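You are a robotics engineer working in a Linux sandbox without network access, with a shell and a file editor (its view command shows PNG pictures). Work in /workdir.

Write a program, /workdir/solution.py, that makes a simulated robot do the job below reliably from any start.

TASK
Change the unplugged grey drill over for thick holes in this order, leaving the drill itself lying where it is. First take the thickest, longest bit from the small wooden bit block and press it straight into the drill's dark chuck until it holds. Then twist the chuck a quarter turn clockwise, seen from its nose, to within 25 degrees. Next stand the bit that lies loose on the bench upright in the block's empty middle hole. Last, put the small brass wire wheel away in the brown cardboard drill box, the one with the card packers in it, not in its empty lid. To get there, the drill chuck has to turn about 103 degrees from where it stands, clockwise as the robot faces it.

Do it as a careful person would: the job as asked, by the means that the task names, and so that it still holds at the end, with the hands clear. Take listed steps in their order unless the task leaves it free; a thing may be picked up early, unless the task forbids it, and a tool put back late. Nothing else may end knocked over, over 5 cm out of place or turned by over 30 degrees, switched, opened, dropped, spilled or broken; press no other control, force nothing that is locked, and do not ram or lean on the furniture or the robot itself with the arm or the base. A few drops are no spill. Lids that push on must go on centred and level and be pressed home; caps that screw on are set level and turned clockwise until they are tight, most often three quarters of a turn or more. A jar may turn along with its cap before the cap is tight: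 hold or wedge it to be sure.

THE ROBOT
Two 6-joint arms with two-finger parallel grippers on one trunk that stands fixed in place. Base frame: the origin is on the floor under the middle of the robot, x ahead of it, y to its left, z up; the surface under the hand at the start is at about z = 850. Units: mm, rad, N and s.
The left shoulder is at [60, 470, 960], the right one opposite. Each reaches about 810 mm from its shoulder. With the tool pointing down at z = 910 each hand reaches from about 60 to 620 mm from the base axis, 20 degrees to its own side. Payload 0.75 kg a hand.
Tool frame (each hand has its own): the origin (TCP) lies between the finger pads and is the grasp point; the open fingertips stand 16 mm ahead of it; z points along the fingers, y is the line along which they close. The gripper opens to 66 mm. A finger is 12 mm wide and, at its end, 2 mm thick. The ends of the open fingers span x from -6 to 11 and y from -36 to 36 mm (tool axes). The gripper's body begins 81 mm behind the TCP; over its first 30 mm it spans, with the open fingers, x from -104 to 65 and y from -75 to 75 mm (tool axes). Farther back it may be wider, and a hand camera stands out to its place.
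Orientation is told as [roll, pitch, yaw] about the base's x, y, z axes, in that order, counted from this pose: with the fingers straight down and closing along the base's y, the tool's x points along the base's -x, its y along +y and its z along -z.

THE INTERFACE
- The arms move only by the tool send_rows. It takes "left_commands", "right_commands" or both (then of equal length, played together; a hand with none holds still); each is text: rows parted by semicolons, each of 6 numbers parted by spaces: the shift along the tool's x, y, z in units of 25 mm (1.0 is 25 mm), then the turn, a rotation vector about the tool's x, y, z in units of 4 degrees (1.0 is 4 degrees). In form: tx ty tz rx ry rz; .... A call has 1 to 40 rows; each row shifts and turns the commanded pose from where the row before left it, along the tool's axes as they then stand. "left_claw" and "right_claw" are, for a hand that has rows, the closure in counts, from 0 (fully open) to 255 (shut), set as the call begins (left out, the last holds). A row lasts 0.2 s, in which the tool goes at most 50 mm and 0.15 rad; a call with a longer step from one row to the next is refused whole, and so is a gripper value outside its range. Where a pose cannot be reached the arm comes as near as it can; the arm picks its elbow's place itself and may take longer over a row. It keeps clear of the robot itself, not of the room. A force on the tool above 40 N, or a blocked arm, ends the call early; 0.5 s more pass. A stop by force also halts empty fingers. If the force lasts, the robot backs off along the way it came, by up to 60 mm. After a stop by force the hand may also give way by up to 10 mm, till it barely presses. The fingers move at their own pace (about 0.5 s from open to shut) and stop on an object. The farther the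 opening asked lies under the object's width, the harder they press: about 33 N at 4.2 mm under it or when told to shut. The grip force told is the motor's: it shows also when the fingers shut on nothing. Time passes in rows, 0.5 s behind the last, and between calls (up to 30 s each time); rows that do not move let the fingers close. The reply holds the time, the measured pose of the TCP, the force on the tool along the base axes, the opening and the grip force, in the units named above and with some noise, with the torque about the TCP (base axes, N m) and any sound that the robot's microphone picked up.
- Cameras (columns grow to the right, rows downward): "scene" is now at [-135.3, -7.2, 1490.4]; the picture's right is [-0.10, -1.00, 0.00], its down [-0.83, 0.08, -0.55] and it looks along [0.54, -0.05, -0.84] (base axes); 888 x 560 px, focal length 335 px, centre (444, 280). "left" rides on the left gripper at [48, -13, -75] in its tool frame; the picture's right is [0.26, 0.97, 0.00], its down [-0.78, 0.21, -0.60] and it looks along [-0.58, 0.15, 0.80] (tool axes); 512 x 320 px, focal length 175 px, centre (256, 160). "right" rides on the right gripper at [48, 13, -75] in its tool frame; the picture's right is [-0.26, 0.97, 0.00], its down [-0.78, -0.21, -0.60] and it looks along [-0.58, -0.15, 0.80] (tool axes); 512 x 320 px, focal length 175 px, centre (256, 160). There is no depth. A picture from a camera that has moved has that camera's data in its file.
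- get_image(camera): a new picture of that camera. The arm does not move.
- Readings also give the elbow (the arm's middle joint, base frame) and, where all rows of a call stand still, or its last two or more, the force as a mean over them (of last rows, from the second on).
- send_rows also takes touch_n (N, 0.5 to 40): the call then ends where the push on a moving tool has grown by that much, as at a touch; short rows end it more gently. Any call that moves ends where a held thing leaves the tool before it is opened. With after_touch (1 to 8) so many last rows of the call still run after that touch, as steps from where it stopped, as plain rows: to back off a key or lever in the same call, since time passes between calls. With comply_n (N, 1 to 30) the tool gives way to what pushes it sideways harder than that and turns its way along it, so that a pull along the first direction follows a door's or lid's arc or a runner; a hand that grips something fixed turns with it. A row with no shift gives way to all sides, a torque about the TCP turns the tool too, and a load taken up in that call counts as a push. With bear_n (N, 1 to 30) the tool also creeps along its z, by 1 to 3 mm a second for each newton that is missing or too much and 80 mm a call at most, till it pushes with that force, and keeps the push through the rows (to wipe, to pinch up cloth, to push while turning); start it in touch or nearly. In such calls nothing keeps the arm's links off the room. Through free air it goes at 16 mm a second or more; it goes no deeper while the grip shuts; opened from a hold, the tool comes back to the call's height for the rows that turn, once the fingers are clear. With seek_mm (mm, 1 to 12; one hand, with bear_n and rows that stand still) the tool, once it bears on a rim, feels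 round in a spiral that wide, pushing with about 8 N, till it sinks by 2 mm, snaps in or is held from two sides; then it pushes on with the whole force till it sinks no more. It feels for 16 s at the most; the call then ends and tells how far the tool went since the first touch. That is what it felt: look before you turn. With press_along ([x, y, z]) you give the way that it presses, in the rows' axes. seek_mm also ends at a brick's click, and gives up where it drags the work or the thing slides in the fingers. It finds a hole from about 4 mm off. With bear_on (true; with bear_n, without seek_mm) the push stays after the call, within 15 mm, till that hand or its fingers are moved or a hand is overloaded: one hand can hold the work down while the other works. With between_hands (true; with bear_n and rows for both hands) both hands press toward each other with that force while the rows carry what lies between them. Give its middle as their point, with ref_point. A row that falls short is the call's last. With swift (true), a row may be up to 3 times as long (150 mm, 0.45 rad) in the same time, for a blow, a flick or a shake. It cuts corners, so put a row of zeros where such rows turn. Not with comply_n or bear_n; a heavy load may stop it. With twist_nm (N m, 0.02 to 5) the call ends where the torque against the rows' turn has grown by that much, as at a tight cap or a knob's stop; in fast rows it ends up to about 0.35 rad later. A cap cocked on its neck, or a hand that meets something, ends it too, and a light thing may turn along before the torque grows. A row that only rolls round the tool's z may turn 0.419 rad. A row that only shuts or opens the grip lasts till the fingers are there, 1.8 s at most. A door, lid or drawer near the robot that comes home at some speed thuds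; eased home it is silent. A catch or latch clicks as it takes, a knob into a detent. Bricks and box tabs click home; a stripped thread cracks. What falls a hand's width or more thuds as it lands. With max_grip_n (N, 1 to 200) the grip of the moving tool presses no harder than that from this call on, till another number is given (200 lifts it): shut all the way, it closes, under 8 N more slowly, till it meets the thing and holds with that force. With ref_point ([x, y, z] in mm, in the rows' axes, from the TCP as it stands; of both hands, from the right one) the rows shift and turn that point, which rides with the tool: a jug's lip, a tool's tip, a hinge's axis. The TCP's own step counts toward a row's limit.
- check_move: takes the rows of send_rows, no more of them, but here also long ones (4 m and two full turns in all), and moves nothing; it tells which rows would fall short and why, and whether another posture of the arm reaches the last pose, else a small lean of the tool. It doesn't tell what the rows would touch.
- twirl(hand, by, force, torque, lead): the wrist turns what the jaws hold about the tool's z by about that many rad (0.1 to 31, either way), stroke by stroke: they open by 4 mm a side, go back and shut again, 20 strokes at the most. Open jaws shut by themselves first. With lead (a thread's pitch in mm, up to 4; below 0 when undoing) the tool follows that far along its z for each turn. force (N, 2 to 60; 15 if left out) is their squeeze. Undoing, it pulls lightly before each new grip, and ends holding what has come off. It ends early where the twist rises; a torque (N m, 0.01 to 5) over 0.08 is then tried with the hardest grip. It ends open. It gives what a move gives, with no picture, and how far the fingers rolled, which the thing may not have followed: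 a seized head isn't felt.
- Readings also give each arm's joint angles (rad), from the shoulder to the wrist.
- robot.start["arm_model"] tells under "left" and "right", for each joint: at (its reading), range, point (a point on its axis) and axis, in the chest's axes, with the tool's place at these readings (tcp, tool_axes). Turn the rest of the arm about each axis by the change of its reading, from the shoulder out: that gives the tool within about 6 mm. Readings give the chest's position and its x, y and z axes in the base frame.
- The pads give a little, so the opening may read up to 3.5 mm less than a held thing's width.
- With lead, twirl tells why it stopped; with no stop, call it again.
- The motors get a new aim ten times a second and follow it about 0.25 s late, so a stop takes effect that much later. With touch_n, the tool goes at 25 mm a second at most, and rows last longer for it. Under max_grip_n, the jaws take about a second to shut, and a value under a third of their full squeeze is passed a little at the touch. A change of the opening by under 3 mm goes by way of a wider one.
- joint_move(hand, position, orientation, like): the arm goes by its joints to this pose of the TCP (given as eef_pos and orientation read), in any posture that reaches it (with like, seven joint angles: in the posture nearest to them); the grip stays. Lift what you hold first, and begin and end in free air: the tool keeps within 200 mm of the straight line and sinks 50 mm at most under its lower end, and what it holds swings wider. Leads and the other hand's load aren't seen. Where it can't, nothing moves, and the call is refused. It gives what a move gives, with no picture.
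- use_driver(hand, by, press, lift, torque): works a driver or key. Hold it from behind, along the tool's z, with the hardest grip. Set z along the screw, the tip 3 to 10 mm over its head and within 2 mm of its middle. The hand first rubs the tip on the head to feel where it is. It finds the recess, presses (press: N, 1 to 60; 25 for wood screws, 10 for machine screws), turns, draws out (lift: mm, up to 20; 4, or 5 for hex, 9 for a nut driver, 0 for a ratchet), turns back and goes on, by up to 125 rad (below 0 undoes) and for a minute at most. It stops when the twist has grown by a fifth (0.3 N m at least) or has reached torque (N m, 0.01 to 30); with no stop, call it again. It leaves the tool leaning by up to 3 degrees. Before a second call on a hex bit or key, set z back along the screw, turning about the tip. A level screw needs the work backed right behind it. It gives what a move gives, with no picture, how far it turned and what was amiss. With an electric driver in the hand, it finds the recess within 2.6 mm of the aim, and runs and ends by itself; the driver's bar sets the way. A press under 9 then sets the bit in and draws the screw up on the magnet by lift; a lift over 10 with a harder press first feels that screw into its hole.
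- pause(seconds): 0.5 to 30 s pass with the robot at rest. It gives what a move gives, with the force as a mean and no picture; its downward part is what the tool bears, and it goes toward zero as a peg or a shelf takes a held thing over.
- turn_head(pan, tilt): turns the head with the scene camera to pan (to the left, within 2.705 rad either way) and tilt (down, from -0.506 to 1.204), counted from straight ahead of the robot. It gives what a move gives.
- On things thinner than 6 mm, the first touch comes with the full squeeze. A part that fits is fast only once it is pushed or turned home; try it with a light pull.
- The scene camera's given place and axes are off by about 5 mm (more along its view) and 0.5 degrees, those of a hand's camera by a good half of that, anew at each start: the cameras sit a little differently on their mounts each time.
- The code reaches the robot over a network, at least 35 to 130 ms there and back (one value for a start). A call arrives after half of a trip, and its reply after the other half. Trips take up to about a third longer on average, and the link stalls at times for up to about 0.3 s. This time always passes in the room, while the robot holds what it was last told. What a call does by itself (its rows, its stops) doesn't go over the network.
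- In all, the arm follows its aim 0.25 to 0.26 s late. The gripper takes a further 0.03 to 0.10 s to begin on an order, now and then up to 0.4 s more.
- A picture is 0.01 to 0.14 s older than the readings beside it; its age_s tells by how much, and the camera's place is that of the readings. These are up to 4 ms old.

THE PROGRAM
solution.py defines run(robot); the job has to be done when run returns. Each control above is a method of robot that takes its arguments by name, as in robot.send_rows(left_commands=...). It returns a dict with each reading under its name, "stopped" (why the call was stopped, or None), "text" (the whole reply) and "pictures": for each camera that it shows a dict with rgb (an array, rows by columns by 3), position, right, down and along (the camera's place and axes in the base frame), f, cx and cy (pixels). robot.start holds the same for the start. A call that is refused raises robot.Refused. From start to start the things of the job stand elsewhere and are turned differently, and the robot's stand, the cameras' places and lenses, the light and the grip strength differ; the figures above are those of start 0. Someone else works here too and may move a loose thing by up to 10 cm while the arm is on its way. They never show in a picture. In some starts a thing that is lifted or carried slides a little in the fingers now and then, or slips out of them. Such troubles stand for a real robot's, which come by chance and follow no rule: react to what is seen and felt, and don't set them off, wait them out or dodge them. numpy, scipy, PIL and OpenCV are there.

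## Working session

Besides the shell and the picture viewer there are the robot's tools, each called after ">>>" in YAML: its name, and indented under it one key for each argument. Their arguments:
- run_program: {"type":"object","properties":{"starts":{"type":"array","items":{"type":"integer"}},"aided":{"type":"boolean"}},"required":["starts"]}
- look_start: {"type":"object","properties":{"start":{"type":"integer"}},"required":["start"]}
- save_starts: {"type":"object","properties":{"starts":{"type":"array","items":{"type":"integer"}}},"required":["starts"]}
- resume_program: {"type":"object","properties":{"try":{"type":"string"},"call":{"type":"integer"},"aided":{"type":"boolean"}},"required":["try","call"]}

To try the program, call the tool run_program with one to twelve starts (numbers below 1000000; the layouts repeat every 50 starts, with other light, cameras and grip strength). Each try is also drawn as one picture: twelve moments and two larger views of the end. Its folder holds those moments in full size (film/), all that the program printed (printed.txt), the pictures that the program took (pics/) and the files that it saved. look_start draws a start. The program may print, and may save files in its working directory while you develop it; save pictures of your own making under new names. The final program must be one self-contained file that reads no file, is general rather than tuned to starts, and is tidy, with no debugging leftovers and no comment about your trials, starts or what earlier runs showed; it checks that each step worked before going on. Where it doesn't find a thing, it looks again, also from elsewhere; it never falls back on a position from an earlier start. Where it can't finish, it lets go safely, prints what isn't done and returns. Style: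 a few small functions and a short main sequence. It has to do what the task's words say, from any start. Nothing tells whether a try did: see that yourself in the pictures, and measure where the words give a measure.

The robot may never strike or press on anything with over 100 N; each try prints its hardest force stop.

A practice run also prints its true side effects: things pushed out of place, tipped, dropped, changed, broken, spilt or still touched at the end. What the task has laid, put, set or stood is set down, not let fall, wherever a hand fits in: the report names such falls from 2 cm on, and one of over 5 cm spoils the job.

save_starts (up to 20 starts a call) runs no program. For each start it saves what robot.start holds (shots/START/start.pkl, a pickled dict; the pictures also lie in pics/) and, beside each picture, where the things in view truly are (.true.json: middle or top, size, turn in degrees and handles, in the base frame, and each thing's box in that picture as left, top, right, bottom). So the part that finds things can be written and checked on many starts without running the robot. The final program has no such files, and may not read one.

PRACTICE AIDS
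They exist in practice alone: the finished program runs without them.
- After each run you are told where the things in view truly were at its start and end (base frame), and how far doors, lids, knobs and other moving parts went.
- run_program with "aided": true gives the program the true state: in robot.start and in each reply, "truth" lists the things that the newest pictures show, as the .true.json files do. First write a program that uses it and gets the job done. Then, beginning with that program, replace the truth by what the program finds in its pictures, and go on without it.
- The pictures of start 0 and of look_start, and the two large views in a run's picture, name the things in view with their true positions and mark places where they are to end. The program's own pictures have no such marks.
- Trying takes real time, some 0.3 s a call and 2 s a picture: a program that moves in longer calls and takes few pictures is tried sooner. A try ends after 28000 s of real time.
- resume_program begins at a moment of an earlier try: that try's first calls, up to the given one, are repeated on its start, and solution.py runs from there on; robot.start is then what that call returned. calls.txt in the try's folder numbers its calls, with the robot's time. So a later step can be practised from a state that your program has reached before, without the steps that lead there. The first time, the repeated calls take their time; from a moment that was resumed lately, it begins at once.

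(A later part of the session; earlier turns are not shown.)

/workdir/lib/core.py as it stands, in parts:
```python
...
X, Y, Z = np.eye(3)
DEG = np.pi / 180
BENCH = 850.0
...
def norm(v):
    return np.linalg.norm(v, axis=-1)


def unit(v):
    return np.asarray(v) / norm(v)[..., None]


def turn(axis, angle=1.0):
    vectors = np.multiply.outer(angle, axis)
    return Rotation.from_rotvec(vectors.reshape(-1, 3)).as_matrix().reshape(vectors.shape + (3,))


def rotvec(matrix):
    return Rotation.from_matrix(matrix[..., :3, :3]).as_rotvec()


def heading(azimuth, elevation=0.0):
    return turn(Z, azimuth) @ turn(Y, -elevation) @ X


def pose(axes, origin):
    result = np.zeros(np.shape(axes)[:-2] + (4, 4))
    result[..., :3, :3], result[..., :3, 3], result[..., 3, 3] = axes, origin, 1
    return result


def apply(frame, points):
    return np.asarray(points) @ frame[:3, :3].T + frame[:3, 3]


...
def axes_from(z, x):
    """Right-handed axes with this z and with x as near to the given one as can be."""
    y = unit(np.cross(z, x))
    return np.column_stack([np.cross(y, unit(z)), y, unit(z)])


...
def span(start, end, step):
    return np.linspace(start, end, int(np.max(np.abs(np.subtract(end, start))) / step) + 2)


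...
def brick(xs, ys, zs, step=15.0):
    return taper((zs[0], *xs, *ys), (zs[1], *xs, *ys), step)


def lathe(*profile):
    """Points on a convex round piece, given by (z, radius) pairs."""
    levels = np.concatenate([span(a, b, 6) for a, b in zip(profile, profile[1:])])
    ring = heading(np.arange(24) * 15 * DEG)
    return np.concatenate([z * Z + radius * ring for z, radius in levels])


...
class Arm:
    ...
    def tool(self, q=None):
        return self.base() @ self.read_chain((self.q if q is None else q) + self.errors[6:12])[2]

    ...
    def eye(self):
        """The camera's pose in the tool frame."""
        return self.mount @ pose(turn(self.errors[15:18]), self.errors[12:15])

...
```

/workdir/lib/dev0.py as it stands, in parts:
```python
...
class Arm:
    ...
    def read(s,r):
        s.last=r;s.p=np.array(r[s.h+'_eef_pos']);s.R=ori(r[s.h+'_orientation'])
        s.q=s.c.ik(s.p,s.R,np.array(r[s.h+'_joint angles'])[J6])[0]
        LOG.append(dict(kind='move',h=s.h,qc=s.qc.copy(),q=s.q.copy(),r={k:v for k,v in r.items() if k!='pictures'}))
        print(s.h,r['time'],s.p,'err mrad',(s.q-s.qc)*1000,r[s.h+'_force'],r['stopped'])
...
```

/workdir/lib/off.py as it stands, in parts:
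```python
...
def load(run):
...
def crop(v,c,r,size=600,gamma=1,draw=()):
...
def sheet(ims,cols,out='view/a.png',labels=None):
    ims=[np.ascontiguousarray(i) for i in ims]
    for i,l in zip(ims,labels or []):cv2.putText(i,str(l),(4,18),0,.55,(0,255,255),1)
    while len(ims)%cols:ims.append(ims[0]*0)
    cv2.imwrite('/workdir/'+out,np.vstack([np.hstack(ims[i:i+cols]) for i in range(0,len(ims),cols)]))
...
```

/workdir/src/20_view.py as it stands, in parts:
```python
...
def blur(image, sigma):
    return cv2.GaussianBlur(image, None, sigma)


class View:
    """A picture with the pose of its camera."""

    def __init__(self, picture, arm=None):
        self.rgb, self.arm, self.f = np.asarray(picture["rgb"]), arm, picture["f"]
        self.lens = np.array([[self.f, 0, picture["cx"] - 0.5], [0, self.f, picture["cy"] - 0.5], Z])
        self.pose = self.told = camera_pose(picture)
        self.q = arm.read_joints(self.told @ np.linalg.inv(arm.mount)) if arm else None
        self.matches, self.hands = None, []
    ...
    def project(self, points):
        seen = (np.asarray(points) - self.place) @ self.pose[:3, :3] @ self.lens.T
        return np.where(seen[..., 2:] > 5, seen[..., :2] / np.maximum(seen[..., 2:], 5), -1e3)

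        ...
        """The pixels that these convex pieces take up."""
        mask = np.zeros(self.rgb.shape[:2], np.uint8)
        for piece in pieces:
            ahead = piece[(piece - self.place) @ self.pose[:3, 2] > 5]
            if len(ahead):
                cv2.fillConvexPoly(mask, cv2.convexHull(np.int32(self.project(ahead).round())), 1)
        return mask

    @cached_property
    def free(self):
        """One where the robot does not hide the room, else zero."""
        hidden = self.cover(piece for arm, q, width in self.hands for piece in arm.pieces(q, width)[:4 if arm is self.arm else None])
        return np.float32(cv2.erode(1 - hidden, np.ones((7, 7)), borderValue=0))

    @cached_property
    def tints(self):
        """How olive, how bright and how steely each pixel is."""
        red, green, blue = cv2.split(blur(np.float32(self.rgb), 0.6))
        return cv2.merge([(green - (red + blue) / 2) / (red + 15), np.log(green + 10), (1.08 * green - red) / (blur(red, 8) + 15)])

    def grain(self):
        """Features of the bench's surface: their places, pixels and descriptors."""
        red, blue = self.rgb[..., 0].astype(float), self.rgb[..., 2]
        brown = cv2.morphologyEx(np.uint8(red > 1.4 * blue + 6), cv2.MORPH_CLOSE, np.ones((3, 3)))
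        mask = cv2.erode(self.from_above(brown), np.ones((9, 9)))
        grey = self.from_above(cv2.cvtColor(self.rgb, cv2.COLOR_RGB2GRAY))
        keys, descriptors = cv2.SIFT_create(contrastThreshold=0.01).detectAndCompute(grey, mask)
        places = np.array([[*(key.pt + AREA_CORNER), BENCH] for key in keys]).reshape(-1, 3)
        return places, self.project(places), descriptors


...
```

View /workdir/view/a.png

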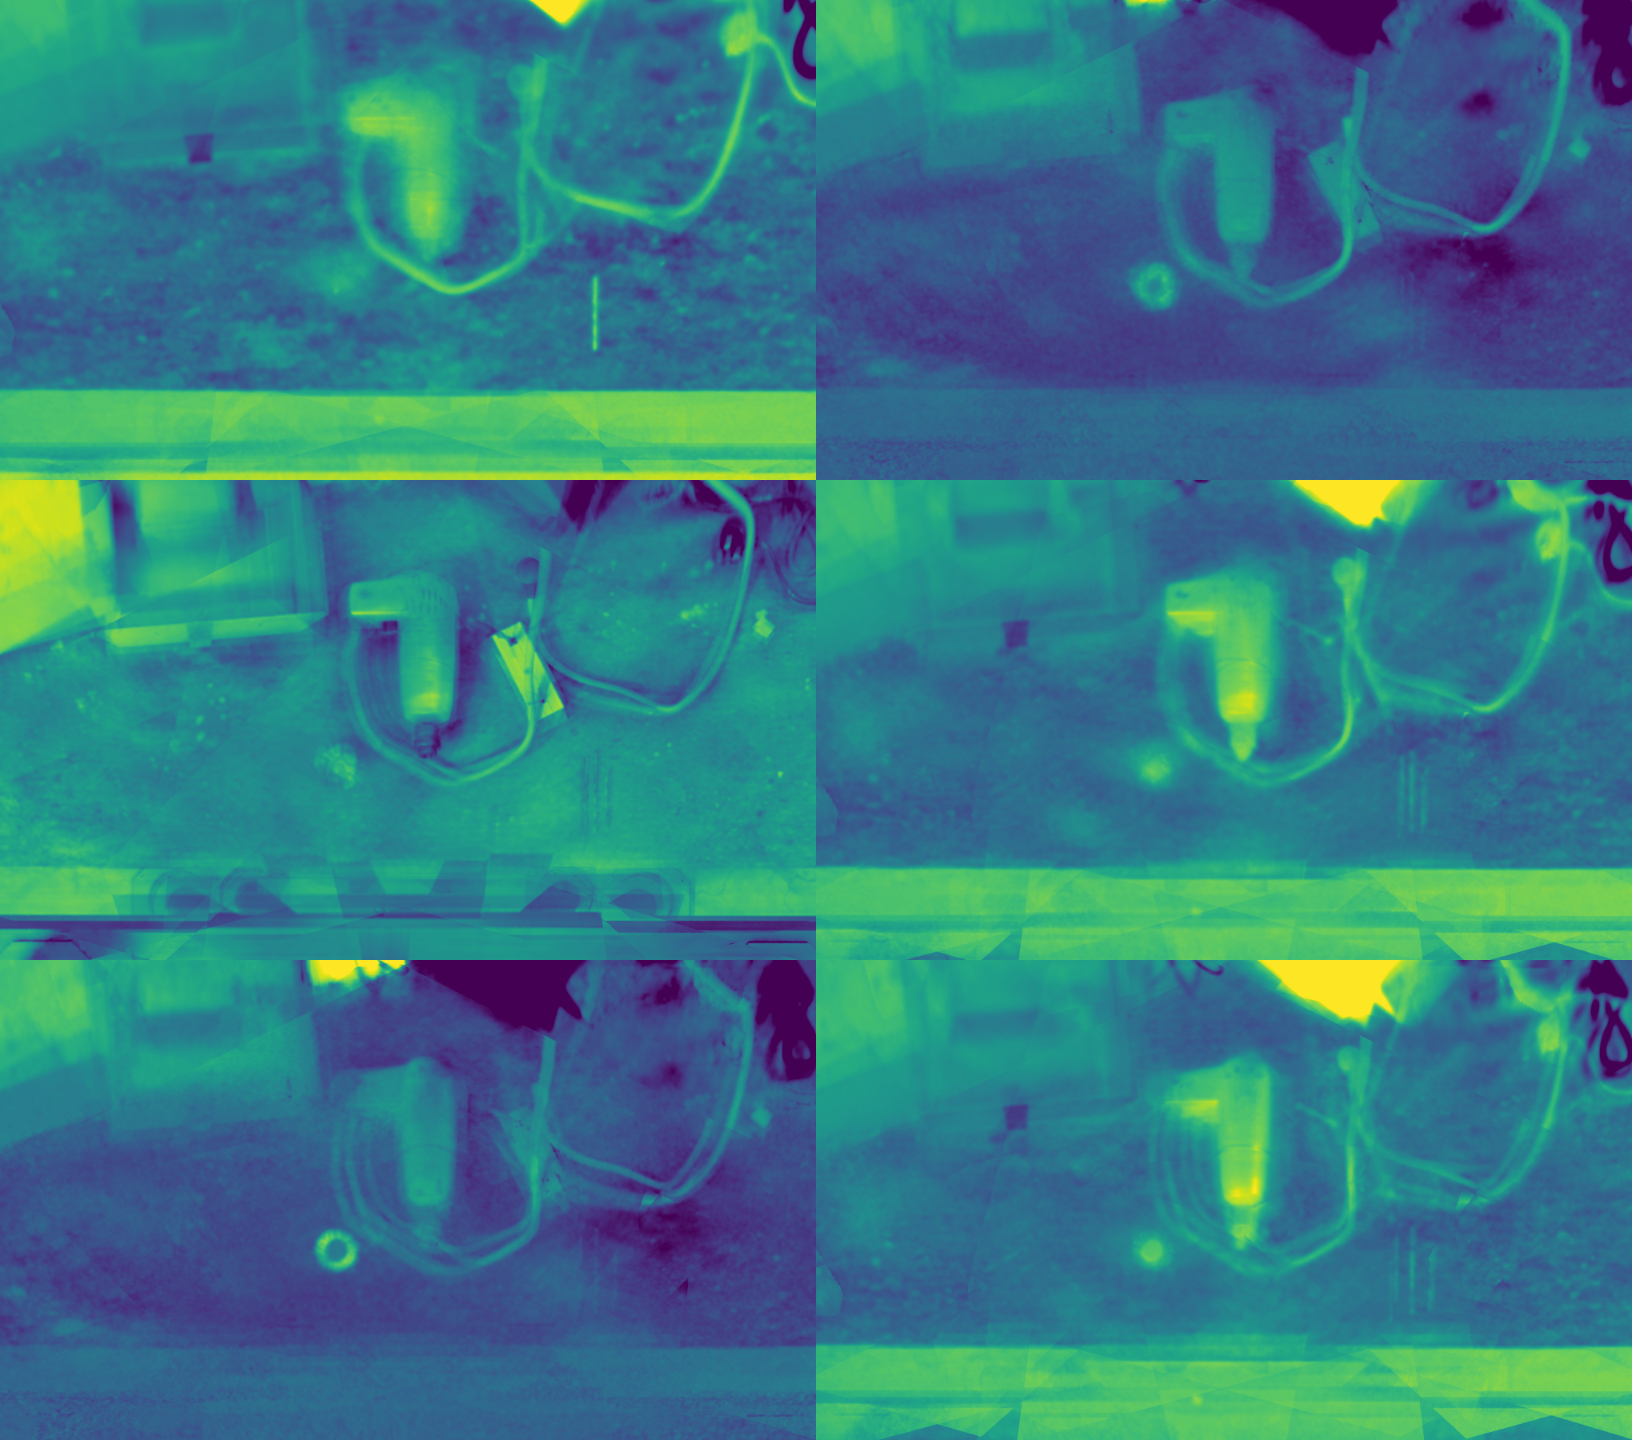

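```bash
cd /workdir && python3 - <<'E'
s=open('src/20_view.py').read()
a=s.index("    @cached_property\n    def tints");b=s.index("    def grain")
s=s[:a]+'''    @cached_property
    def shades(self):
        """Lightness and two colour differences, scaled so that edges count alike in all three."""
        red, green, blue = cv2.split(np.sqrt(np.float32(self.rgb) + 4))
        return cv2.merge([green, 4 * (red - green), 3 * (green - blue)])

    @cached_property
    def tints(self):
        """How olive, light, steely and edgy each pixel is, the bench being zero."""
        red, green, blue = cv2.split(blur(np.float32(self.rgb), 0.6))
        edges = norm(np.hypot(*np.gradient(blur(self.shades, 0.6), axis=(0, 1))))
        tints = cv2.merge([25 * (green - (red + blue) / 2) / (red + 15), 2 * np.log(green + 10),
                           8 * (1.08 * green - red) / (blur(red, 8) + 15), 2 * edges / (blur(edges, 4) + 0.2)])
        return tints - np.median(tints[red > 1.4 * blue + 6], axis=0)

'''+s[b:]
s=s.replace('''class View:''','''def sample(image, pixels, method=cv2.INTER_LINEAR):
    """The image at these pixels, which come in rows and columns; zero outside of it."""
    return cv2.remap(image, np.float32(pixels), None, method)


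class View:''')
open('src/20_view.py','w').write(s)
E
cat > src/30_parts.py <<'E'

# ------------------------------------------------------------------- parts

OLIVE, LIGHT, STEELY, EDGY = range(4)
LYING = axes_from(X, Z)


def clue(tint, start, end, reach):
    """Seen from above, there is more of this tint along a line than at some reach from it."""
    line = np.linspace(start, end, 1 if start == end else 6)
    return tint, line, line + reach


def ring_clue(tint, radius, other, squash=1.0, part=(0, 330)):
    ring = heading(np.linspace(*part, 12) * DEG)[:, :2] * (squash, 1)
    return tint, radius * ring, other * ring


class Part:
    """A thing to be found.

    shapes: groups of convex pieces; the edge of each group shows in a picture.
    rests: the ways it can rest, each as height, axes and clues.
    spread: how far it may be shifted and turned, in its own axes, from where the clues put it.
    """

    def __init__(self, name, shapes, rests, spread):
        self.name, self.shapes, self.rests, self.spread = name, shapes, rests, np.array(spread)
        self.pieces = [piece for shape in shapes for piece in shape]
        self.points = np.concatenate(self.pieces)


def bit(name, radius, length):
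    shank, flutes = lathe((0, 0.85 * radius), (-29, 0.85 * radius)), lathe((-29, 0.8 * radius), (3 - length, 0.8 * radius), (-length, 0.3))
    clues = [clue(STEELY, (-4, 0), (8 - length, 0), (0, side * (radius + 3))) for side in (1, -1)]
    clues += [clue(STEELY, (-6, -1), (-16, 1), (22, 0)), clue(STEELY, (6 - length, -1), (16 - length, 1), (-22, 0))]
    part = Part(name, [[shank, flutes]], [(radius, LYING, clues)], (0.3, 3, 4, 0.05, 0.003, 0))
    part.radius, part.length = radius, length
    return part


def hole(x, side):
    return brick((x - side / 2, x + side / 2), (-side / 2, side / 2), (0, 0))


THICK_BIT, LOOSE_BIT = bit("thick bit", 4, 106), bit("loose bit", 3, 94)
DRILL = Part(
    "drill",
    [[lathe((0, 9), (6, 9)), lathe((6, 12.5), (15, 12.5)), lathe((15, 17.5), (21, 17.5), (42, 17)),
      lathe((44, 15), (50, 26), (60, 30), (75, 32), (110, 33.5), (200, 33.5))]],
    [(30, LYING, [clue(STEELY, (60, 24), (150, 26), (0, 20)), clue(STEELY, (60, -24), (190, -26), (0, -20)),
                  clue(STEELY, (10, 4), (34, 9), (0, 20)), clue(STEELY, (10, -4), (34, -9), (0, -20)),
                  clue(STEELY, (195, 40), (190, 85), (45, 0))])],
    (6, 3, 6, 0.04, 0.07, 0))
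BLOCK = Part(
    "bit block",
    [[brick((-60, 60), (-20, 20), (-30, 0), 6)], [brick((-60, 60), (-20, 20), (0, 0))], [hole(0, 7)],
     [lathe((0, 1.7), (60, 1.7)) - 42 * X]],
    [(30, np.eye(3), [*(clue(LIGHT, (-52, 14 * side), (52, 14 * side), (0, 16 * side)) for side in (1, -1)),
                      *(clue(LIGHT, (54 * side, -14), (54 * side, 14), (16 * side, 0)) for side in (1, -1)),
                      clue(OLIVE, (-52, -10), (52, -10), (0, 50))])],
    (4, 4, 0.5, 0.003, 0.003, 0.05))
WHEEL = Part(
    "wire wheel",
    [[lathe((5, 12.5), (5, 12.5))], [lathe((-2, 24), (2, 24)), lathe((0, 3), (-44, 3))]],
    [(44, np.eye(3), [ring_clue(OLIVE, 19, 32, part=(0, 165)), ring_clue(OLIVE, 19, 32, part=(180, 345)),
                      ring_clue(OLIVE, 19, 5), ring_clue(STEELY, 7, 32)])],
    (3, 3, 1, 0.03, 0.03, 0))
BOX = Part(
    "drill box",
    [[brick((-104, 104), (-124, 124), (0, 0))], [brick((-105, 105), (-125, 125), (-74, 0))]],
    [(74, np.eye(3), [*(clue(EDGY, (-90, 124 * side), (90, 124 * side), (0, -10 * side)) for side in (1, -1)),
                      *(clue(EDGY, (104 * side, -110), (104 * side, 110), (-10 * side, 0)) for side in (1, -1))])],
    (3, 3, 1, 0.003, 0.003, 0.03))


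# ------------------------------------------------------------------ seeing

def chart(views, grid):
    """The tints at these points, from all views, the sharpest counting most."""
    total, weights = 0, 1e-6
    for view in views:
        pixels = view.project(grid)
        sharpness = view.f * (view.place - grid)[..., 2] / norm(view.place - grid) ** 2
        weight = (sample(view.free, pixels) * np.clip(sharpness, 0, 0.5) ** 2)[..., None]
        total, weights = total + weight * sample(view.tints, pixels), weights + weight
    return np.float32(total / weights)


def candidates(part, views, count=4):
    """The poses on the bench that best meet the part's clues."""
    found, pad = [], 130
    for height, axes, clues in part.rests:
        grid = np.stack(np.meshgrid(np.arange(150, 880, 2), np.arange(-600, 600, 2), BENCH + height), axis=-1)[:, :, 0]
        tints = np.pad(chart(views, grid).transpose(2, 0, 1), ((0, 0), (pad, pad), (pad, pad)))
        windows = np.lib.stride_tricks.sliding_window_view(tints, grid.shape[:2], axis=(1, 2))
        for yaw in np.arange(0, 360, 4) * DEG:
            score = 1
            for tint, *lines in clues:
                more, less = np.int32(np.round(np.array(lines) @ turn(Z, yaw)[:2, :2].T / 2)) + pad
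                contrast = sum(np.clip(windows[tint, a[1], a[0]] - windows[tint, b[1], b[0]], -1, 1) for a, b in zip(more, less))
                score = score * np.maximum(contrast / len(more), 0)
            best = np.unravel_index(score.argmax(), score.shape)
            found.append((score[best] ** (1 / len(clues)), pose(turn(Z, yaw) @ axes, grid[best])))
    kept = []
    for score, place in sorted(found, key=lambda entry: -entry[0]):
        if all(norm((place - other)[:3, 3]) > 25 or norm(rotvec(place @ other.T)) > 2.5 for _, other in kept):
            kept.append((score, place))
    return kept[:count]

E
cat src/[0-8]*.py > lib/core.py
cat > /tmp/v.py <<'E'
import sys,time;sys.path.insert(0,'/workdir/lib')
from off import *
np.set_printoptions(precision=0)
for r in sys.argv[1:]:
  rig,D=load(r);T=D.get('truth0') or D['truth']
  for part,n,c in ((DRILL,'drill chuck nose',9.5*Z),(BLOCK,'drill bit block',0*Z),(LOOSE_BIT,'medium drill bit',-47*Z),(WHEEL,'wire wheel',0*Z),(BOX,'cardboard drill box',0*Z)):
    t=time.time();C=candidates(part,rig.views[:11 if r>'019' else 15])
    print(r,part.name,'%.1fs'%(time.time()-t),*['%.2f %s'%(s,(apply(p,c)-T[n]['centre'])[:2]) for s,p in C])
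E
sed -i 's/norm(rotvec(place @ other.T))/norm(rotvec(place @ np.linalg.inv(other)))/' src/30_parts.py; cat src/[0-8]*.py > lib/core.py; timeout 500 python3 /tmp/v.py 012_start4 012_start16 012_start45 012_start35
```

```text
012_start4 drill 1.1s 0.98 [ 294. -162.] 0.98 [455.  -5.] 0.96 [429. -65.] 0.96 [-4. -6.]
012_start4 bit block 0.7s 0.98 [271. 212.] 0.98 [271. 212.] 0.93 [1. 0.] 0.89 [-3. -4.]
012_start4 loose bit 0.6s 0.99 [-1. -4.] 0.99 [ 1. -4.] 0.73 [ 446. -256.] 0.71 [ 46. 130.]
012_start4 wire wheel 0.9s 1.00 [ 3. -5.] 1.00 [ 3. -5.]
012_start4 drill box 0.6s 1.00 [ 5. -6.] 1.00 [ 5. -6.] 0.46 [-45.  -8.] 0.46 [-45.  -8.]
012_start16 drill 1.0s 1.00 [ 354. -191.] 0.98 [ 353. -165.] 0.97 [514. -12.] 0.97 [498. -41.]
012_start16 bit block 0.7s 1.00 [-6. -5.] 0.99 [-8. -5.] 0.98 [284. 211.] 0.98 [284. 211.]
012_start16 loose bit 0.6s 0.98 [-3.  0.] 0.98 [1. 0.] 0.88 [ 503. -257.] 0.87 [ 501. -257.]
012_start16 wire wheel 0.9s 0.85 [0. 0.] 0.85 [0. 0.]
012_start16 drill box 0.6s 0.96 [ 3. -2.] 0.96 [ 3. -2.] 0.52 [-15. -24.] 0.52 [-15. -24.]
012_start45 drill 0.9s 1.00 [ 309. -159.] 1.00 [460. -25.] 0.98 [ 334. -170.] 0.97 [443. -49.]
012_start45 bit block 0.6s 1.00 [-2.  1.] 1.00 [-2.  1.] 0.97 [298. 305.] 0.97 [298. 305.]
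012_start45 loose bit 0.6s 0.99 [3. 2.] 0.98 [7. 2.] 0.83 [526. -50.] 0.72 [439. 103.]
012_start45 wire wheel 0.9s 1.00 [4. 2.] 1.00 [4. 2.]
012_start45 drill box 0.6s 0.95 [3. 0.] 0.95 [3. 0.] 0.54 [115. 182.] 0.54 [115. 182.]
012_start35 drill 1.0s 1.00 [ 326. -166.] 1.00 [ 333. -195.] 1.00 [503. -14.] 0.97 [ 299. -156.]
012_start35 bit block 0.7s 1.00 [0. 0.] 1.00 [-2.  4.] 0.99 [352. 338.] 0.99 [352. 338.]
012_start35 loose bit 0.6s 0.96 [3. 0.] 0.96 [7. 0.] 0.76 [ 507. -253.] 0.76 [528. -35.]
012_start35 wire wheel 0.9s 1.00 [ 1. -1.] 1.00 [ 1. -1.]
012_start35 drill box 0.6s 0.89 [5. 0.] 0.89 [5. 0.] 0.57 [ 163. -634.] 0.57 [ 163. -634.]
```

```bash
cd /workdir && python3 - <<'E'
s=open('src/30_parts.py').read()
s=s.replace("np.arange(150, 880, 2)","np.arange(180, 740, 2)")
s=s.replace("sum(np.clip(windows[tint, a[1], a[0]] - windows[tint, b[1], b[0]], -1, 1) for","sum(np.tanh(windows[tint, a[1], a[0]] - windows[tint, b[1], b[0]]) for")
s=s.replace('''[clue(STEELY, (60, 24), (150, 26), (0, 20)), clue(STEELY, (60, -24), (190, -26), (0, -20)),
                  clue(STEELY, (10, 4), (34, 9), (0, 20)), clue(STEELY, (10, -4), (34, -9), (0, -20)),
                  clue(STEELY, (195, 40), (190, 85), (45, 0))]''','''[*(clue(OLIVE, (56, 22 * side), (150, 27 * side), (0, 16 * side)) for side in (1, -1)),
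                  *(clue(STEELY, (6, 2 * side), (38, 10 * side), (0, 16 * side)) for side in (1, -1)),
                  clue(LIGHT, (52, -10), (52, 10), (-16, 0)), clue(STEELY, (195, 0), (190, 85), (45, 0))]''')
s+='''
def outline(part, place, view):
    """Points of the part that make its edges in this view, and the edges' normals in the picture."""
    points, normals = [np.zeros((0, 3))], [np.zeros((0, 2))]
    for shape in part.shapes:
        rims = [rim(piece, place, view) for piece in shape]
        for own, (rim_points, rim_normals, _) in enumerate(rims):
            pixels, shown = view.project(apply(place, rim_points)), np.ones(len(rim_points), bool)
            for other, (_, _, sides) in enumerate(rims):
                shown &= other == own or (pixels @ sides[:, :2].T + sides[:, 2]).max(axis=1) > 0.3
            points.append(rim_points[shown])
            normals.append(rim_normals[shown])
    return np.concatenate(points), np.concatenate(normals)


def rim(piece, place, view):
    """Points round a convex piece as the view has it, their normals, and the lines of its sides."""
    pixels = view.project(apply(place, piece))
    near = np.abs(pixels - view.lens[:2, 2]).max(axis=1) < 900
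    if near.sum() < 4:
        return np.zeros((0, 3)), np.zeros((0, 2)), Z[None]
    corners = cv2.convexHull(np.float32(pixels[near]), returnPoints=False).ravel()
    corners = piece[near][[*corners, corners[0]]]
    pixels = view.project(apply(place, corners))
    lengths = norm(np.diff(pixels, axis=0)) + 1e-9
    normals = np.diff(pixels, axis=0)[:, ::-1] * (1, -1) / lengths[:, None]
    along = np.interp(np.arange(0.7, lengths.sum(), 2.5), [0, *lengths.cumsum()], np.arange(len(corners)))
    side = along.astype(int)
    points = corners[side] + (along - side)[:, None] * np.diff(corners, axis=0)[side]
    return points, normals[side], np.column_stack([normals, -(normals * pixels[1:]).sum(axis=1)])


def varied(place, change):
    return place @ pose(turn(change[..., 3:]), change[..., :3])


ACROSS = np.arange(-20, 20.1, 0.25)


def profiles(part, place, view):
    """The picture's edge strength across each outline point, and how these points shift with the pose."""
    points, normals = outline(part, place, view)
    pixels = np.array([view.project(apply(other, points)) for other in varied(place, 1e-4 * np.eye(7, 6))])
    shifts = ((pixels[:6] - pixels[6]) * normals).sum(axis=-1).T / 1e-4
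    lines = pixels[6][:, None] + ACROSS[:, None] * normals[:, None]
    if not len(lines):
        return np.zeros((0, len(ACROSS))), shifts
    sideways = normals[:, None, ::-1] * (1, -1)
    shades = sum(sample(view.shades, lines + step * sideways, cv2.INTER_CUBIC) for step in (-1.5, -0.5, 0.5, 1.5))
    free = sample(view.free, lines)
    edges = norm(ndimage.gaussian_filter1d(shades, 1.5, axis=1, order=1)) * free
    strength = edges / (ndimage.gaussian_filter1d(edges, 16, axis=1) + 0.3)
    shown = free[:, len(ACROSS) // 2] > 0.5
    return np.where(free > 0.5, strength - 0.55, 0)[shown], shifts[shown]


def fit(part, guess, views, spread=None):
    """The pose near the guess at which the part's outlines lie best on the edges in the views."""
    spread = part.spread if spread is None else np.array(spread)
    chance, change = np.random.default_rng(0), np.zeros(6)
    scatter = np.eye(6)
    for softness in 8, 4, 1:
        parts = [profiles(part, varied(guess, change * spread), view) for view in views]
        strength, shifts = (np.concatenate(arrays) for arrays in zip(*parts))
        strength = ndimage.gaussian_filter1d(strength, softness, axis=1)
        start = change
        for _ in range(7):
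            tries = chance.multivariate_normal(change, scatter, 400)
            columns = np.clip((tries - start) * spread @ shifts.T * 4 + len(ACROSS) / 2, 0, len(ACROSS) - 1)
            scores = strength[np.arange(len(strength)), columns.astype(int)].sum(axis=1) - (tries ** 2).sum(axis=1)
            best = tries[np.argsort(-scores)[:30]]
            change, scatter = best.mean(axis=0), 0.8 * np.cov(best.T) + 0.2 * scatter + np.outer(*2 * [best.mean(axis=0) - change])
        scatter = 4 * scatter + 1e-3 * np.eye(6)
    return varied(guess, change * spread)


def clearness(part, place, views):
    """How well the outlines lie on edges: near zero by chance, near one for a true pose."""
    strength = np.concatenate([profiles(part, place, view)[0][:, len(ACROSS) // 2] for view in views])
    return strength.sum() / (len(strength) + 5)

'''
open('src/30_parts.py','w').write(s)
E
cat src/[0-8]*.py > lib/core.py
cat > tools/find.py <<'E'
import sys,time;sys.path.insert(0,'/workdir/lib')
from off import *
np.set_printoptions(precision=1)
ims=[]
for r in sys.argv[1:]:
  rig,D=load(r);T=D.get('truth0') or D['truth'];V=rig.views[:11 if '019'<r<'020' else 15]
  for part,n,c,rad in ((DRILL,'drill chuck nose',9.5*Z,60),(BLOCK,'drill bit block',-15*Z,80),(LOOSE_BIT,'medium drill bit',-47*Z,60),(WHEEL,'wire wheel',-20*Z,50),(BOX,'cardboard drill box',-37*Z,200)):
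    C=candidates(part,V,3);t=time.time();F=[fit(part,p,V) for s,p in C];Q=[clearness(part,p,V) for p in F]
    print(r,part.name,'%.1fs'%(time.time()-t),*['| %.2f %.2f %s %.1f'%(s,q,(apply(p,c)-T[n]['centre']),np.arctan2(*(p[1::-1,0]+p[1::-1,2]))/DEG-T[n]['yaw']) for (s,_),p,q in zip(C,F,Q)])
    p=F[np.argmax(Q)]
    W=sorted(V,key=lambda v:-len(profiles(part,p,v)[0]))[:4]
    ims+=[crop(v,apply(p,c),rad,380,.7,[(apply(p,outline(part,p,v)[0]),(0,255,0))]) for v in W]
sheet(ims[:20],4)
E
timeout 550 python3 tools/find.py 012_start4 012_start16 012_start45
```

```text
012_start4 drill 1.0s | 0.85 1.31 [ 3.9 -4.4  0.6] -90.5 | 0.53 0.26 [  56.4 -142.1  -21.1] -81.0 | 0.47 0.18 [  87.3 -362.9    1.9] -119.7
012_start4 bit block 1.4s | 0.83 1.40 [ 1.3 -4.5 -0.2] 0.2 | 0.76 1.28 [ 1.2 -4.6 -0.2] -180.3 | 0.63 0.34 [ 99.7 157.8   1.2] -108.0
012_start4 loose bit 0.5s | 0.88 0.88 [ 1.8 -4.7  0.1] 89.7 | 0.88 0.87 [ 2.7 -4.7 -0. ] 269.8 | 0.59 0.51 [ 46.3 133.2  -0.1] 203.5
012_start4 wire wheel 0.4s | 0.90 0.70 [ 2.5 -4.6 -1.4] 135.1 | 0.90 0.67 [ 1.6 -4.1 -0.9] -43.6
012_start4 drill box 4.2s | 0.38 -0.02 [-231.5  130.3    2.8] 136.1 | 0.38 -0.03 [-230.1  132.8    1.1] -43.4 | 0.38 -0.01 [-314.7 -684.1    1.3] 52.1
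012_start16 drill 1.0s | 0.82 0.81 [-0.5 -0.3  1.2] -112.5 | 0.42 0.21 [ 376.9 -348.1   -4. ] -247.4 | 0.41 0.12 [ 182.4 -124.8   11.5] -13.1
012_start16 bit block 1.4s | 0.92 1.28 [-2.2 -0.9  0.5] 0.1 | 0.91 1.28 [-2.1 -0.7  0.5] 179.8 | 0.61 0.04 [-20.6  92.6   0.1] 321.1
012_start16 loose bit 0.5s | 0.85 0.84 [-2.6  0.4  0.1] 89.5 | 0.85 0.13 [412.9  77.   -0.1] -0.8 | 0.84 0.84 [-1.1  0.3  0.2] 269.5
012_start16 wire wheel 0.5s | 0.75 0.54 [-1.   0.4 -1.3] 133.5 | 0.75 0.54 [-1.   0.4 -1.2] -47.5
012_start16 drill box 3.2s | 0.88 0.92 [ 1.1 -1.4  0.4] 89.4 | 0.88 0.93 [ 1.1 -1.4  0.4] -89.8 | 0.46 0.38 [-17.7 -22.4   1.2] 179.1
012_start45 drill 1.1s | 0.82 0.87 [4.7 1.4 0.7] -113.5 | 0.44 0.13 [ 223.4 -141.3    7.8] -241.0 | 0.42 0.06 [ 189.5 -123.7    6.5] 36.6
012_start45 bit block 1.7s | 0.91 1.19 [2.3 1.8 0. ] 180.0 | 0.90 1.25 [2.4 1.7 0.4] 0.1 | 0.61 0.18 [55.9 36.2 -0.5] 71.4
012_start45 loose bit 0.5s | 0.85 0.76 [1.7 1.8 0.2] 89.8 | 0.83 0.77 [4.  1.8 0.3] 269.7 | 0.76 0.09 [415.   75.9  -0.2] 1.5
012_start45 wire wheel 0.4s | 0.92 0.55 [ 1.1  1.  -1.6] 163.9 | 0.92 0.55 [ 1.3  0.8 -1.3] -17.8
012_start45 drill box 3.4s | 0.87 0.90 [2.2 2.2 0.5] 89.7 | 0.87 0.90 [2.2 2.3 0.5] -89.4 | 0.45 0.08 [ -37.7 -582.3   -0.3] -77.0
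```

View /workdir/view/a.png

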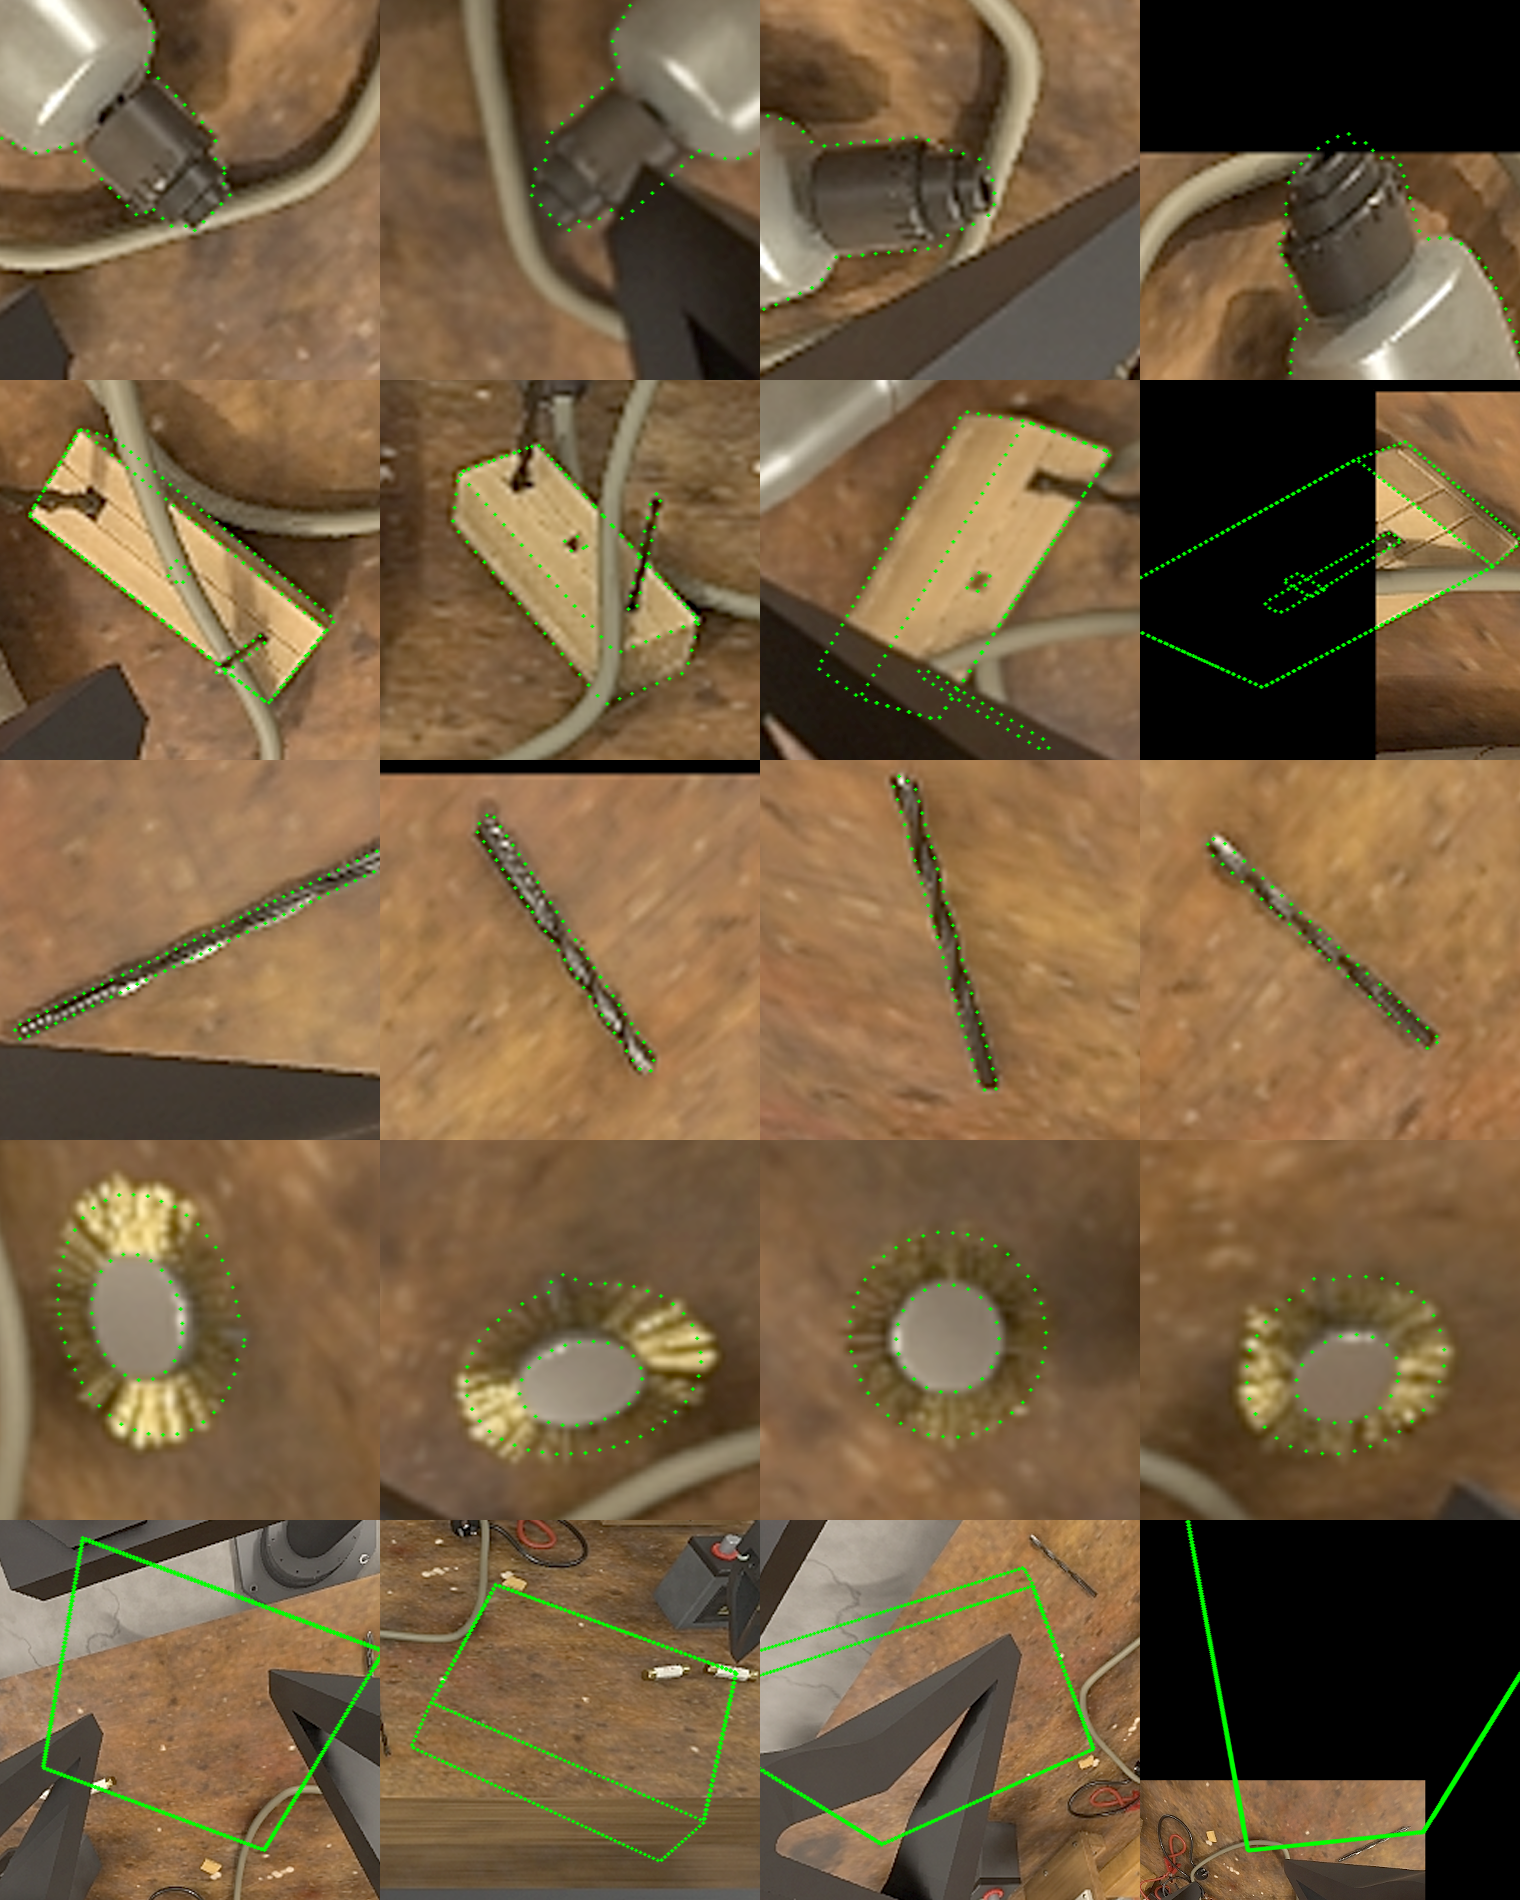

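```bash
cd /workdir && python3 - <<'E'
s=open('src/30_parts.py').read()
s=s.replace('''    found, pad = [], 130
''','''    found, pad = [], 125
''')
s=s.replace('''        grid = np.stack(np.meshgrid(np.arange(180, 740, 2), np.arange(-600, 600, 2), BENCH + height), axis=-1)[:, :, 0]
        tints = np.pad(chart(views, grid).transpose(2, 0, 1), ((0, 0), (pad, pad), (pad, pad)))
''','''        grid = np.stack(np.meshgrid(np.arange(-50, 990, 2), np.arange(-820, 820, 2), BENCH + height), axis=-1)[:, :, 0]
        tints, grid = chart(views, grid).transpose(2, 0, 1).copy(), grid[pad:-pad, pad:-pad]
''')
s+='''
def flutedness(part, place, views):
    """How much the looks change along the stretch of a bit that should be its plain shank."""
    total = 0
    for view in views:
        across = unit(np.cross(place[:3, 2], place[:3, 3] - view.place))
        strip = apply(place, span(-4 * Z, -26 * Z, 0.5)) + span(-across, across, 0.3)[:, None] * part.radius
        pixels = view.project(strip)
        if sample(view.free, pixels).min() > 0.5:
            change = ndimage.gaussian_filter1d(sample(view.shades, pixels), 4, axis=1, order=1)
            total += norm(change).mean() * norm(pixels[0, 0] - pixels[0, -1])
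    return total

'''
open('src/30_parts.py','w').write(s)
E
cat src/[0-8]*.py > lib/core.py
cat > /tmp/v.py <<'E'
import sys,time;sys.path.insert(0,'/workdir/lib')
from off import *
np.set_printoptions(precision=1)
for r in sys.argv[1:]:
  rig,D=load(r);T=D.get('truth0') or D['truth'];V=rig.views[:11 if '019'<r<'020' else 15]
  p=fit(LOOSE_BIT,pose(LYING,T['medium drill bit']['centre']+47*X),V);f=p@pose(turn(X,np.pi),-94*Z)
  a=np.array([[flutedness(LOOSE_BIT,x,[v]) for x in (p,f)] for v in V]);print(r,a[a.min(1)>0].T)
  p=fit(BLOCK,pose(turn(Z,T['drill bit block']['yaw']*DEG),T['drill bit block']['centre']+15*Z),V)
  TH=bit('thin',2,82)
  print('   ',np.array([[clearness(b,fit(b,p@pose(turn(X,np.pi),[x,0,-22]),V,(.3,.3,.3,.02,.02,0)),V)*100 for x in (42,-42)] for b in (THICK_BIT,TH)]).ravel())
E
timeout 550 python3 /tmp/v.py 012_start{0,4,6,16,18,26,35,45} 019_start{9,14}
cat > /tmp/w.py <<'E'
import sys,time;sys.path.insert(0,'/workdir/lib')
from off import *
np.set_printoptions(precision=2)
ims=[]
for r in ('019_start0','019_start9','019_start14'):
  rig,D=load(r);T=D['truth0'];V=rig.views;R=rig.right
  d0=fit(DRILL,candidates(DRILL,V[:11],1)[0][1],V[:11])
  for S in (range(11),[15,16,17,18,19],[16],[17],range(20)):
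    t=time.time();W=[V[i] for i in S];d=fit(DRILL,d0,W,(2,2,2,.02,.02,0));print(r,list(S)[-3:],apply(d,9.5*Z)-T['drill chuck nose']['centre'],d[:3,2],'%.2f'%clearness(DRILL,d,W),'%.1fs'%(time.time()-t))
  sh=heading(0,40*DEG);g=R.tool(V[15].q)@pose(axes_from(sh,-Z),58*sh)
  for S in ([15,16,17],[15,16],[15,17],[16,17],[15]):
    W=[V[i] for i in S];b=fit(THICK_BIT,g,W,(4,2,5,.08,.03,0));print('  bit',S,apply(np.linalg.inv(g),b[:3,3]),rotvec(np.linalg.inv(g)@b)/DEG,apply(b,-53*Z)-V[16].tag[1]['thick drill bit']['centre'],'%.2f'%clearness(THICK_BIT,b,W))
    if len(S)==3:b0=b
  ims+=[crop(V[i],b0[:3,3],45,560,.6,[(apply(p,outline(part,p,V[i])[0]),(0,255,0)) for part,p in((DRILL,d),(THICK_BIT,b0))]) for i in (15,16,17)]
sheet(ims,3)
E
timeout 300 python3 /tmp/w.py
```

```text
012_start0 [[0.7 0.7 0.8 0.9]
 [1.2 0.9 1.1 3.5]]
    [70.6 28.5 64.8 94.6]
012_start4 [[0.7 1.3 1.2 0.6 0.7]
 [1.4 1.8 2.2 2.8 2.8]]
    [72.3 43.7 48.1 94.4]
012_start6 [[0.4 0.9 0.8 1. ]
 [0.8 1.3 1.3 3.6]]
    [83.2 27.5 62.2 91. ]
012_start16 [[0.6 0.9 0.7 1.5 0.9]
 [1.1 1.8 0.9 2.3 3.7]]
    [63.6 13.7 57.9 58.4]
012_start18 [[0.4 0.6 1.5]
 [0.8 1.1 2.4]]
    [43.6 23.7 29.4 82. ]
012_start26 [[0.8 0.5 1.  0.5 0.8]
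 [1.1 1.1 2.6 2.5 3.7]]
    [74.7 10.4 64.6 68. ]
012_start35 [[0.4 1.2 0.4 0.7 0.6 0.8]
 [1.  1.9 0.9 2.5 2.5 4. ]]
    [59.5 15.7 48.9 66.2]
012_start45 [[0.5 0.6 0.7 0.7]
 [0.9 1.1 1.2 3.4]]
    [65.6 21.6 47.2 79.4]
019_start9 [[0.6 0.8 0.9]
 [0.8 1.3 3.1]]
    [ 57.3  24.6  48.5 104.6]
019_start14 [[0.4 0.8 0.9]
 [0.7 0.9 3.9]]
    [51.3 23.4 48.2 65.7]
019_start0 [8, 9, 10] [6.77 1.44 0.04] [ 0.93 -0.36  0.11] 1.02 0.3s
019_start0 [17, 18, 19] [8.2  0.31 0.64] [ 0.93 -0.36  0.1 ] 0.81 0.2s
019_start0 [16] [ 7.27 -0.68  0.19] [ 0.93 -0.35  0.1 ] 0.91 0.0s
019_start0 [17] [8.79 0.59 0.47] [ 0.93 -0.37  0.1 ] 0.90 0.0s
019_start0 [17, 18, 19] [7.46 1.06 1.08] [ 0.93 -0.36  0.1 ] 0.85 0.6s
  bit [15, 16, 17] [-2.42 -1.05 -1.19] [ 0.81 -0.01 -0.  ] [0.56 2.   0.21] 0.59
  bit [15, 16] [-2.86 -1.06 -1.05] [ 0.8  -0.31  0.  ] [0.72 2.   0.08] 0.64
  bit [15, 17] [-1.93 -1.13 -0.59] [ 0.9   0.76 -0.  ] [1.16 1.82 0.06] 0.56
  bit [16, 17] [-4.21  2.26  1.8 ] [-4.13 -2.37 -0.  ] [3.84 1.91 1.22] 0.72
  bit [15] [ 2.08  1.12 -4.67] [-0.35 -0.12 -0.  ] [-3.87  1.33  4.02] 0.55
019_start9 [8, 9, 10] [6.84 2.05 0.7 ] [ 1.   -0.01 -0.01] 0.80 0.3s
019_start9 [17, 18, 19] [8.92 1.45 0.74] [ 1.   -0.    0.01] 0.59 0.2s
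019_start9 [16] [8.09 0.29 0.2 ] [1.   0.01 0.01] 0.52 0.0s
019_start9 [17] [8.92 0.89 0.42] [ 1.   -0.01 -0.  ] 0.72 0.0s
019_start9 [17, 18, 19] [7.99 1.89 1.  ] [ 1.   -0.01 -0.  ] 0.67 0.7s
  bit [15, 16, 17] [-6.53  0.16  0.34] [-0.09 -0.99  0.  ] [4.8  0.39 0.88] 0.56
  bit [15, 16] [-5.99  0.19  0.38] [-0.11 -0.91 -0.  ] [4.83 0.27 1.33] 0.62
  bit [15, 17] [-6.11  0.16  0.41] [-0.19  0.21  0.  ] [4.86 0.66 0.23] 0.62
  bit [16, 17] [-5.65 -1.98 -0.47] [ 3.52  0.31 -0.  ] [ 4.06 -0.67  0.26] 0.49
  bit [15] [ 0.65  0.15 -4.05] [ 0.62  0.06 -0.  ] [ 0.39 -1.78  6.74] 0.75
019_start14 [8, 9, 10] [-2.88  0.86  0.7 ] [ 1.   -0.01 -0.  ] 0.80 0.3s
019_start14 [17, 18, 19] [-1.43  0.51  0.67] [ 1.   -0.01  0.  ] 0.59 0.3s
019_start14 [16] [-2.41 -1.33 -0.05] [1.   0.02 0.02] 0.63 0.0s
019_start14 [17] [-0.73 -1.25 -0.72] [ 1.   -0.01 -0.01] 0.78 0.0s
019_start14 [17, 18, 19] [-1.94  0.71  0.92] [ 1.   -0.01 -0.  ] 0.66 0.7s
  bit [15, 16, 17] [2.97 2.34 1.74] [-3.22 -1.2  -0.  ] [-4.42 -0.04 -1.63] 0.79
  bit [15, 16] [2.89 2.35 1.91] [-3.28 -1.34 -0.  ] [-4.24 -0.   -1.58] 0.79
  bit [15, 17] [3.16 2.22 1.62] [-2.84 -0.68  0.  ] [-4.57 -0.19 -1.97] 0.74
  bit [16, 17] [3.4  0.87 1.1 ] [-0.09 -0.24 -0.  ] [-5.17 -1.29 -2.44] 0.79
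  bit [15] [2.45 2.09 0.9 ] [-2.96 -0.42  0.  ] [-5.28  0.3  -2.83] 0.70
```

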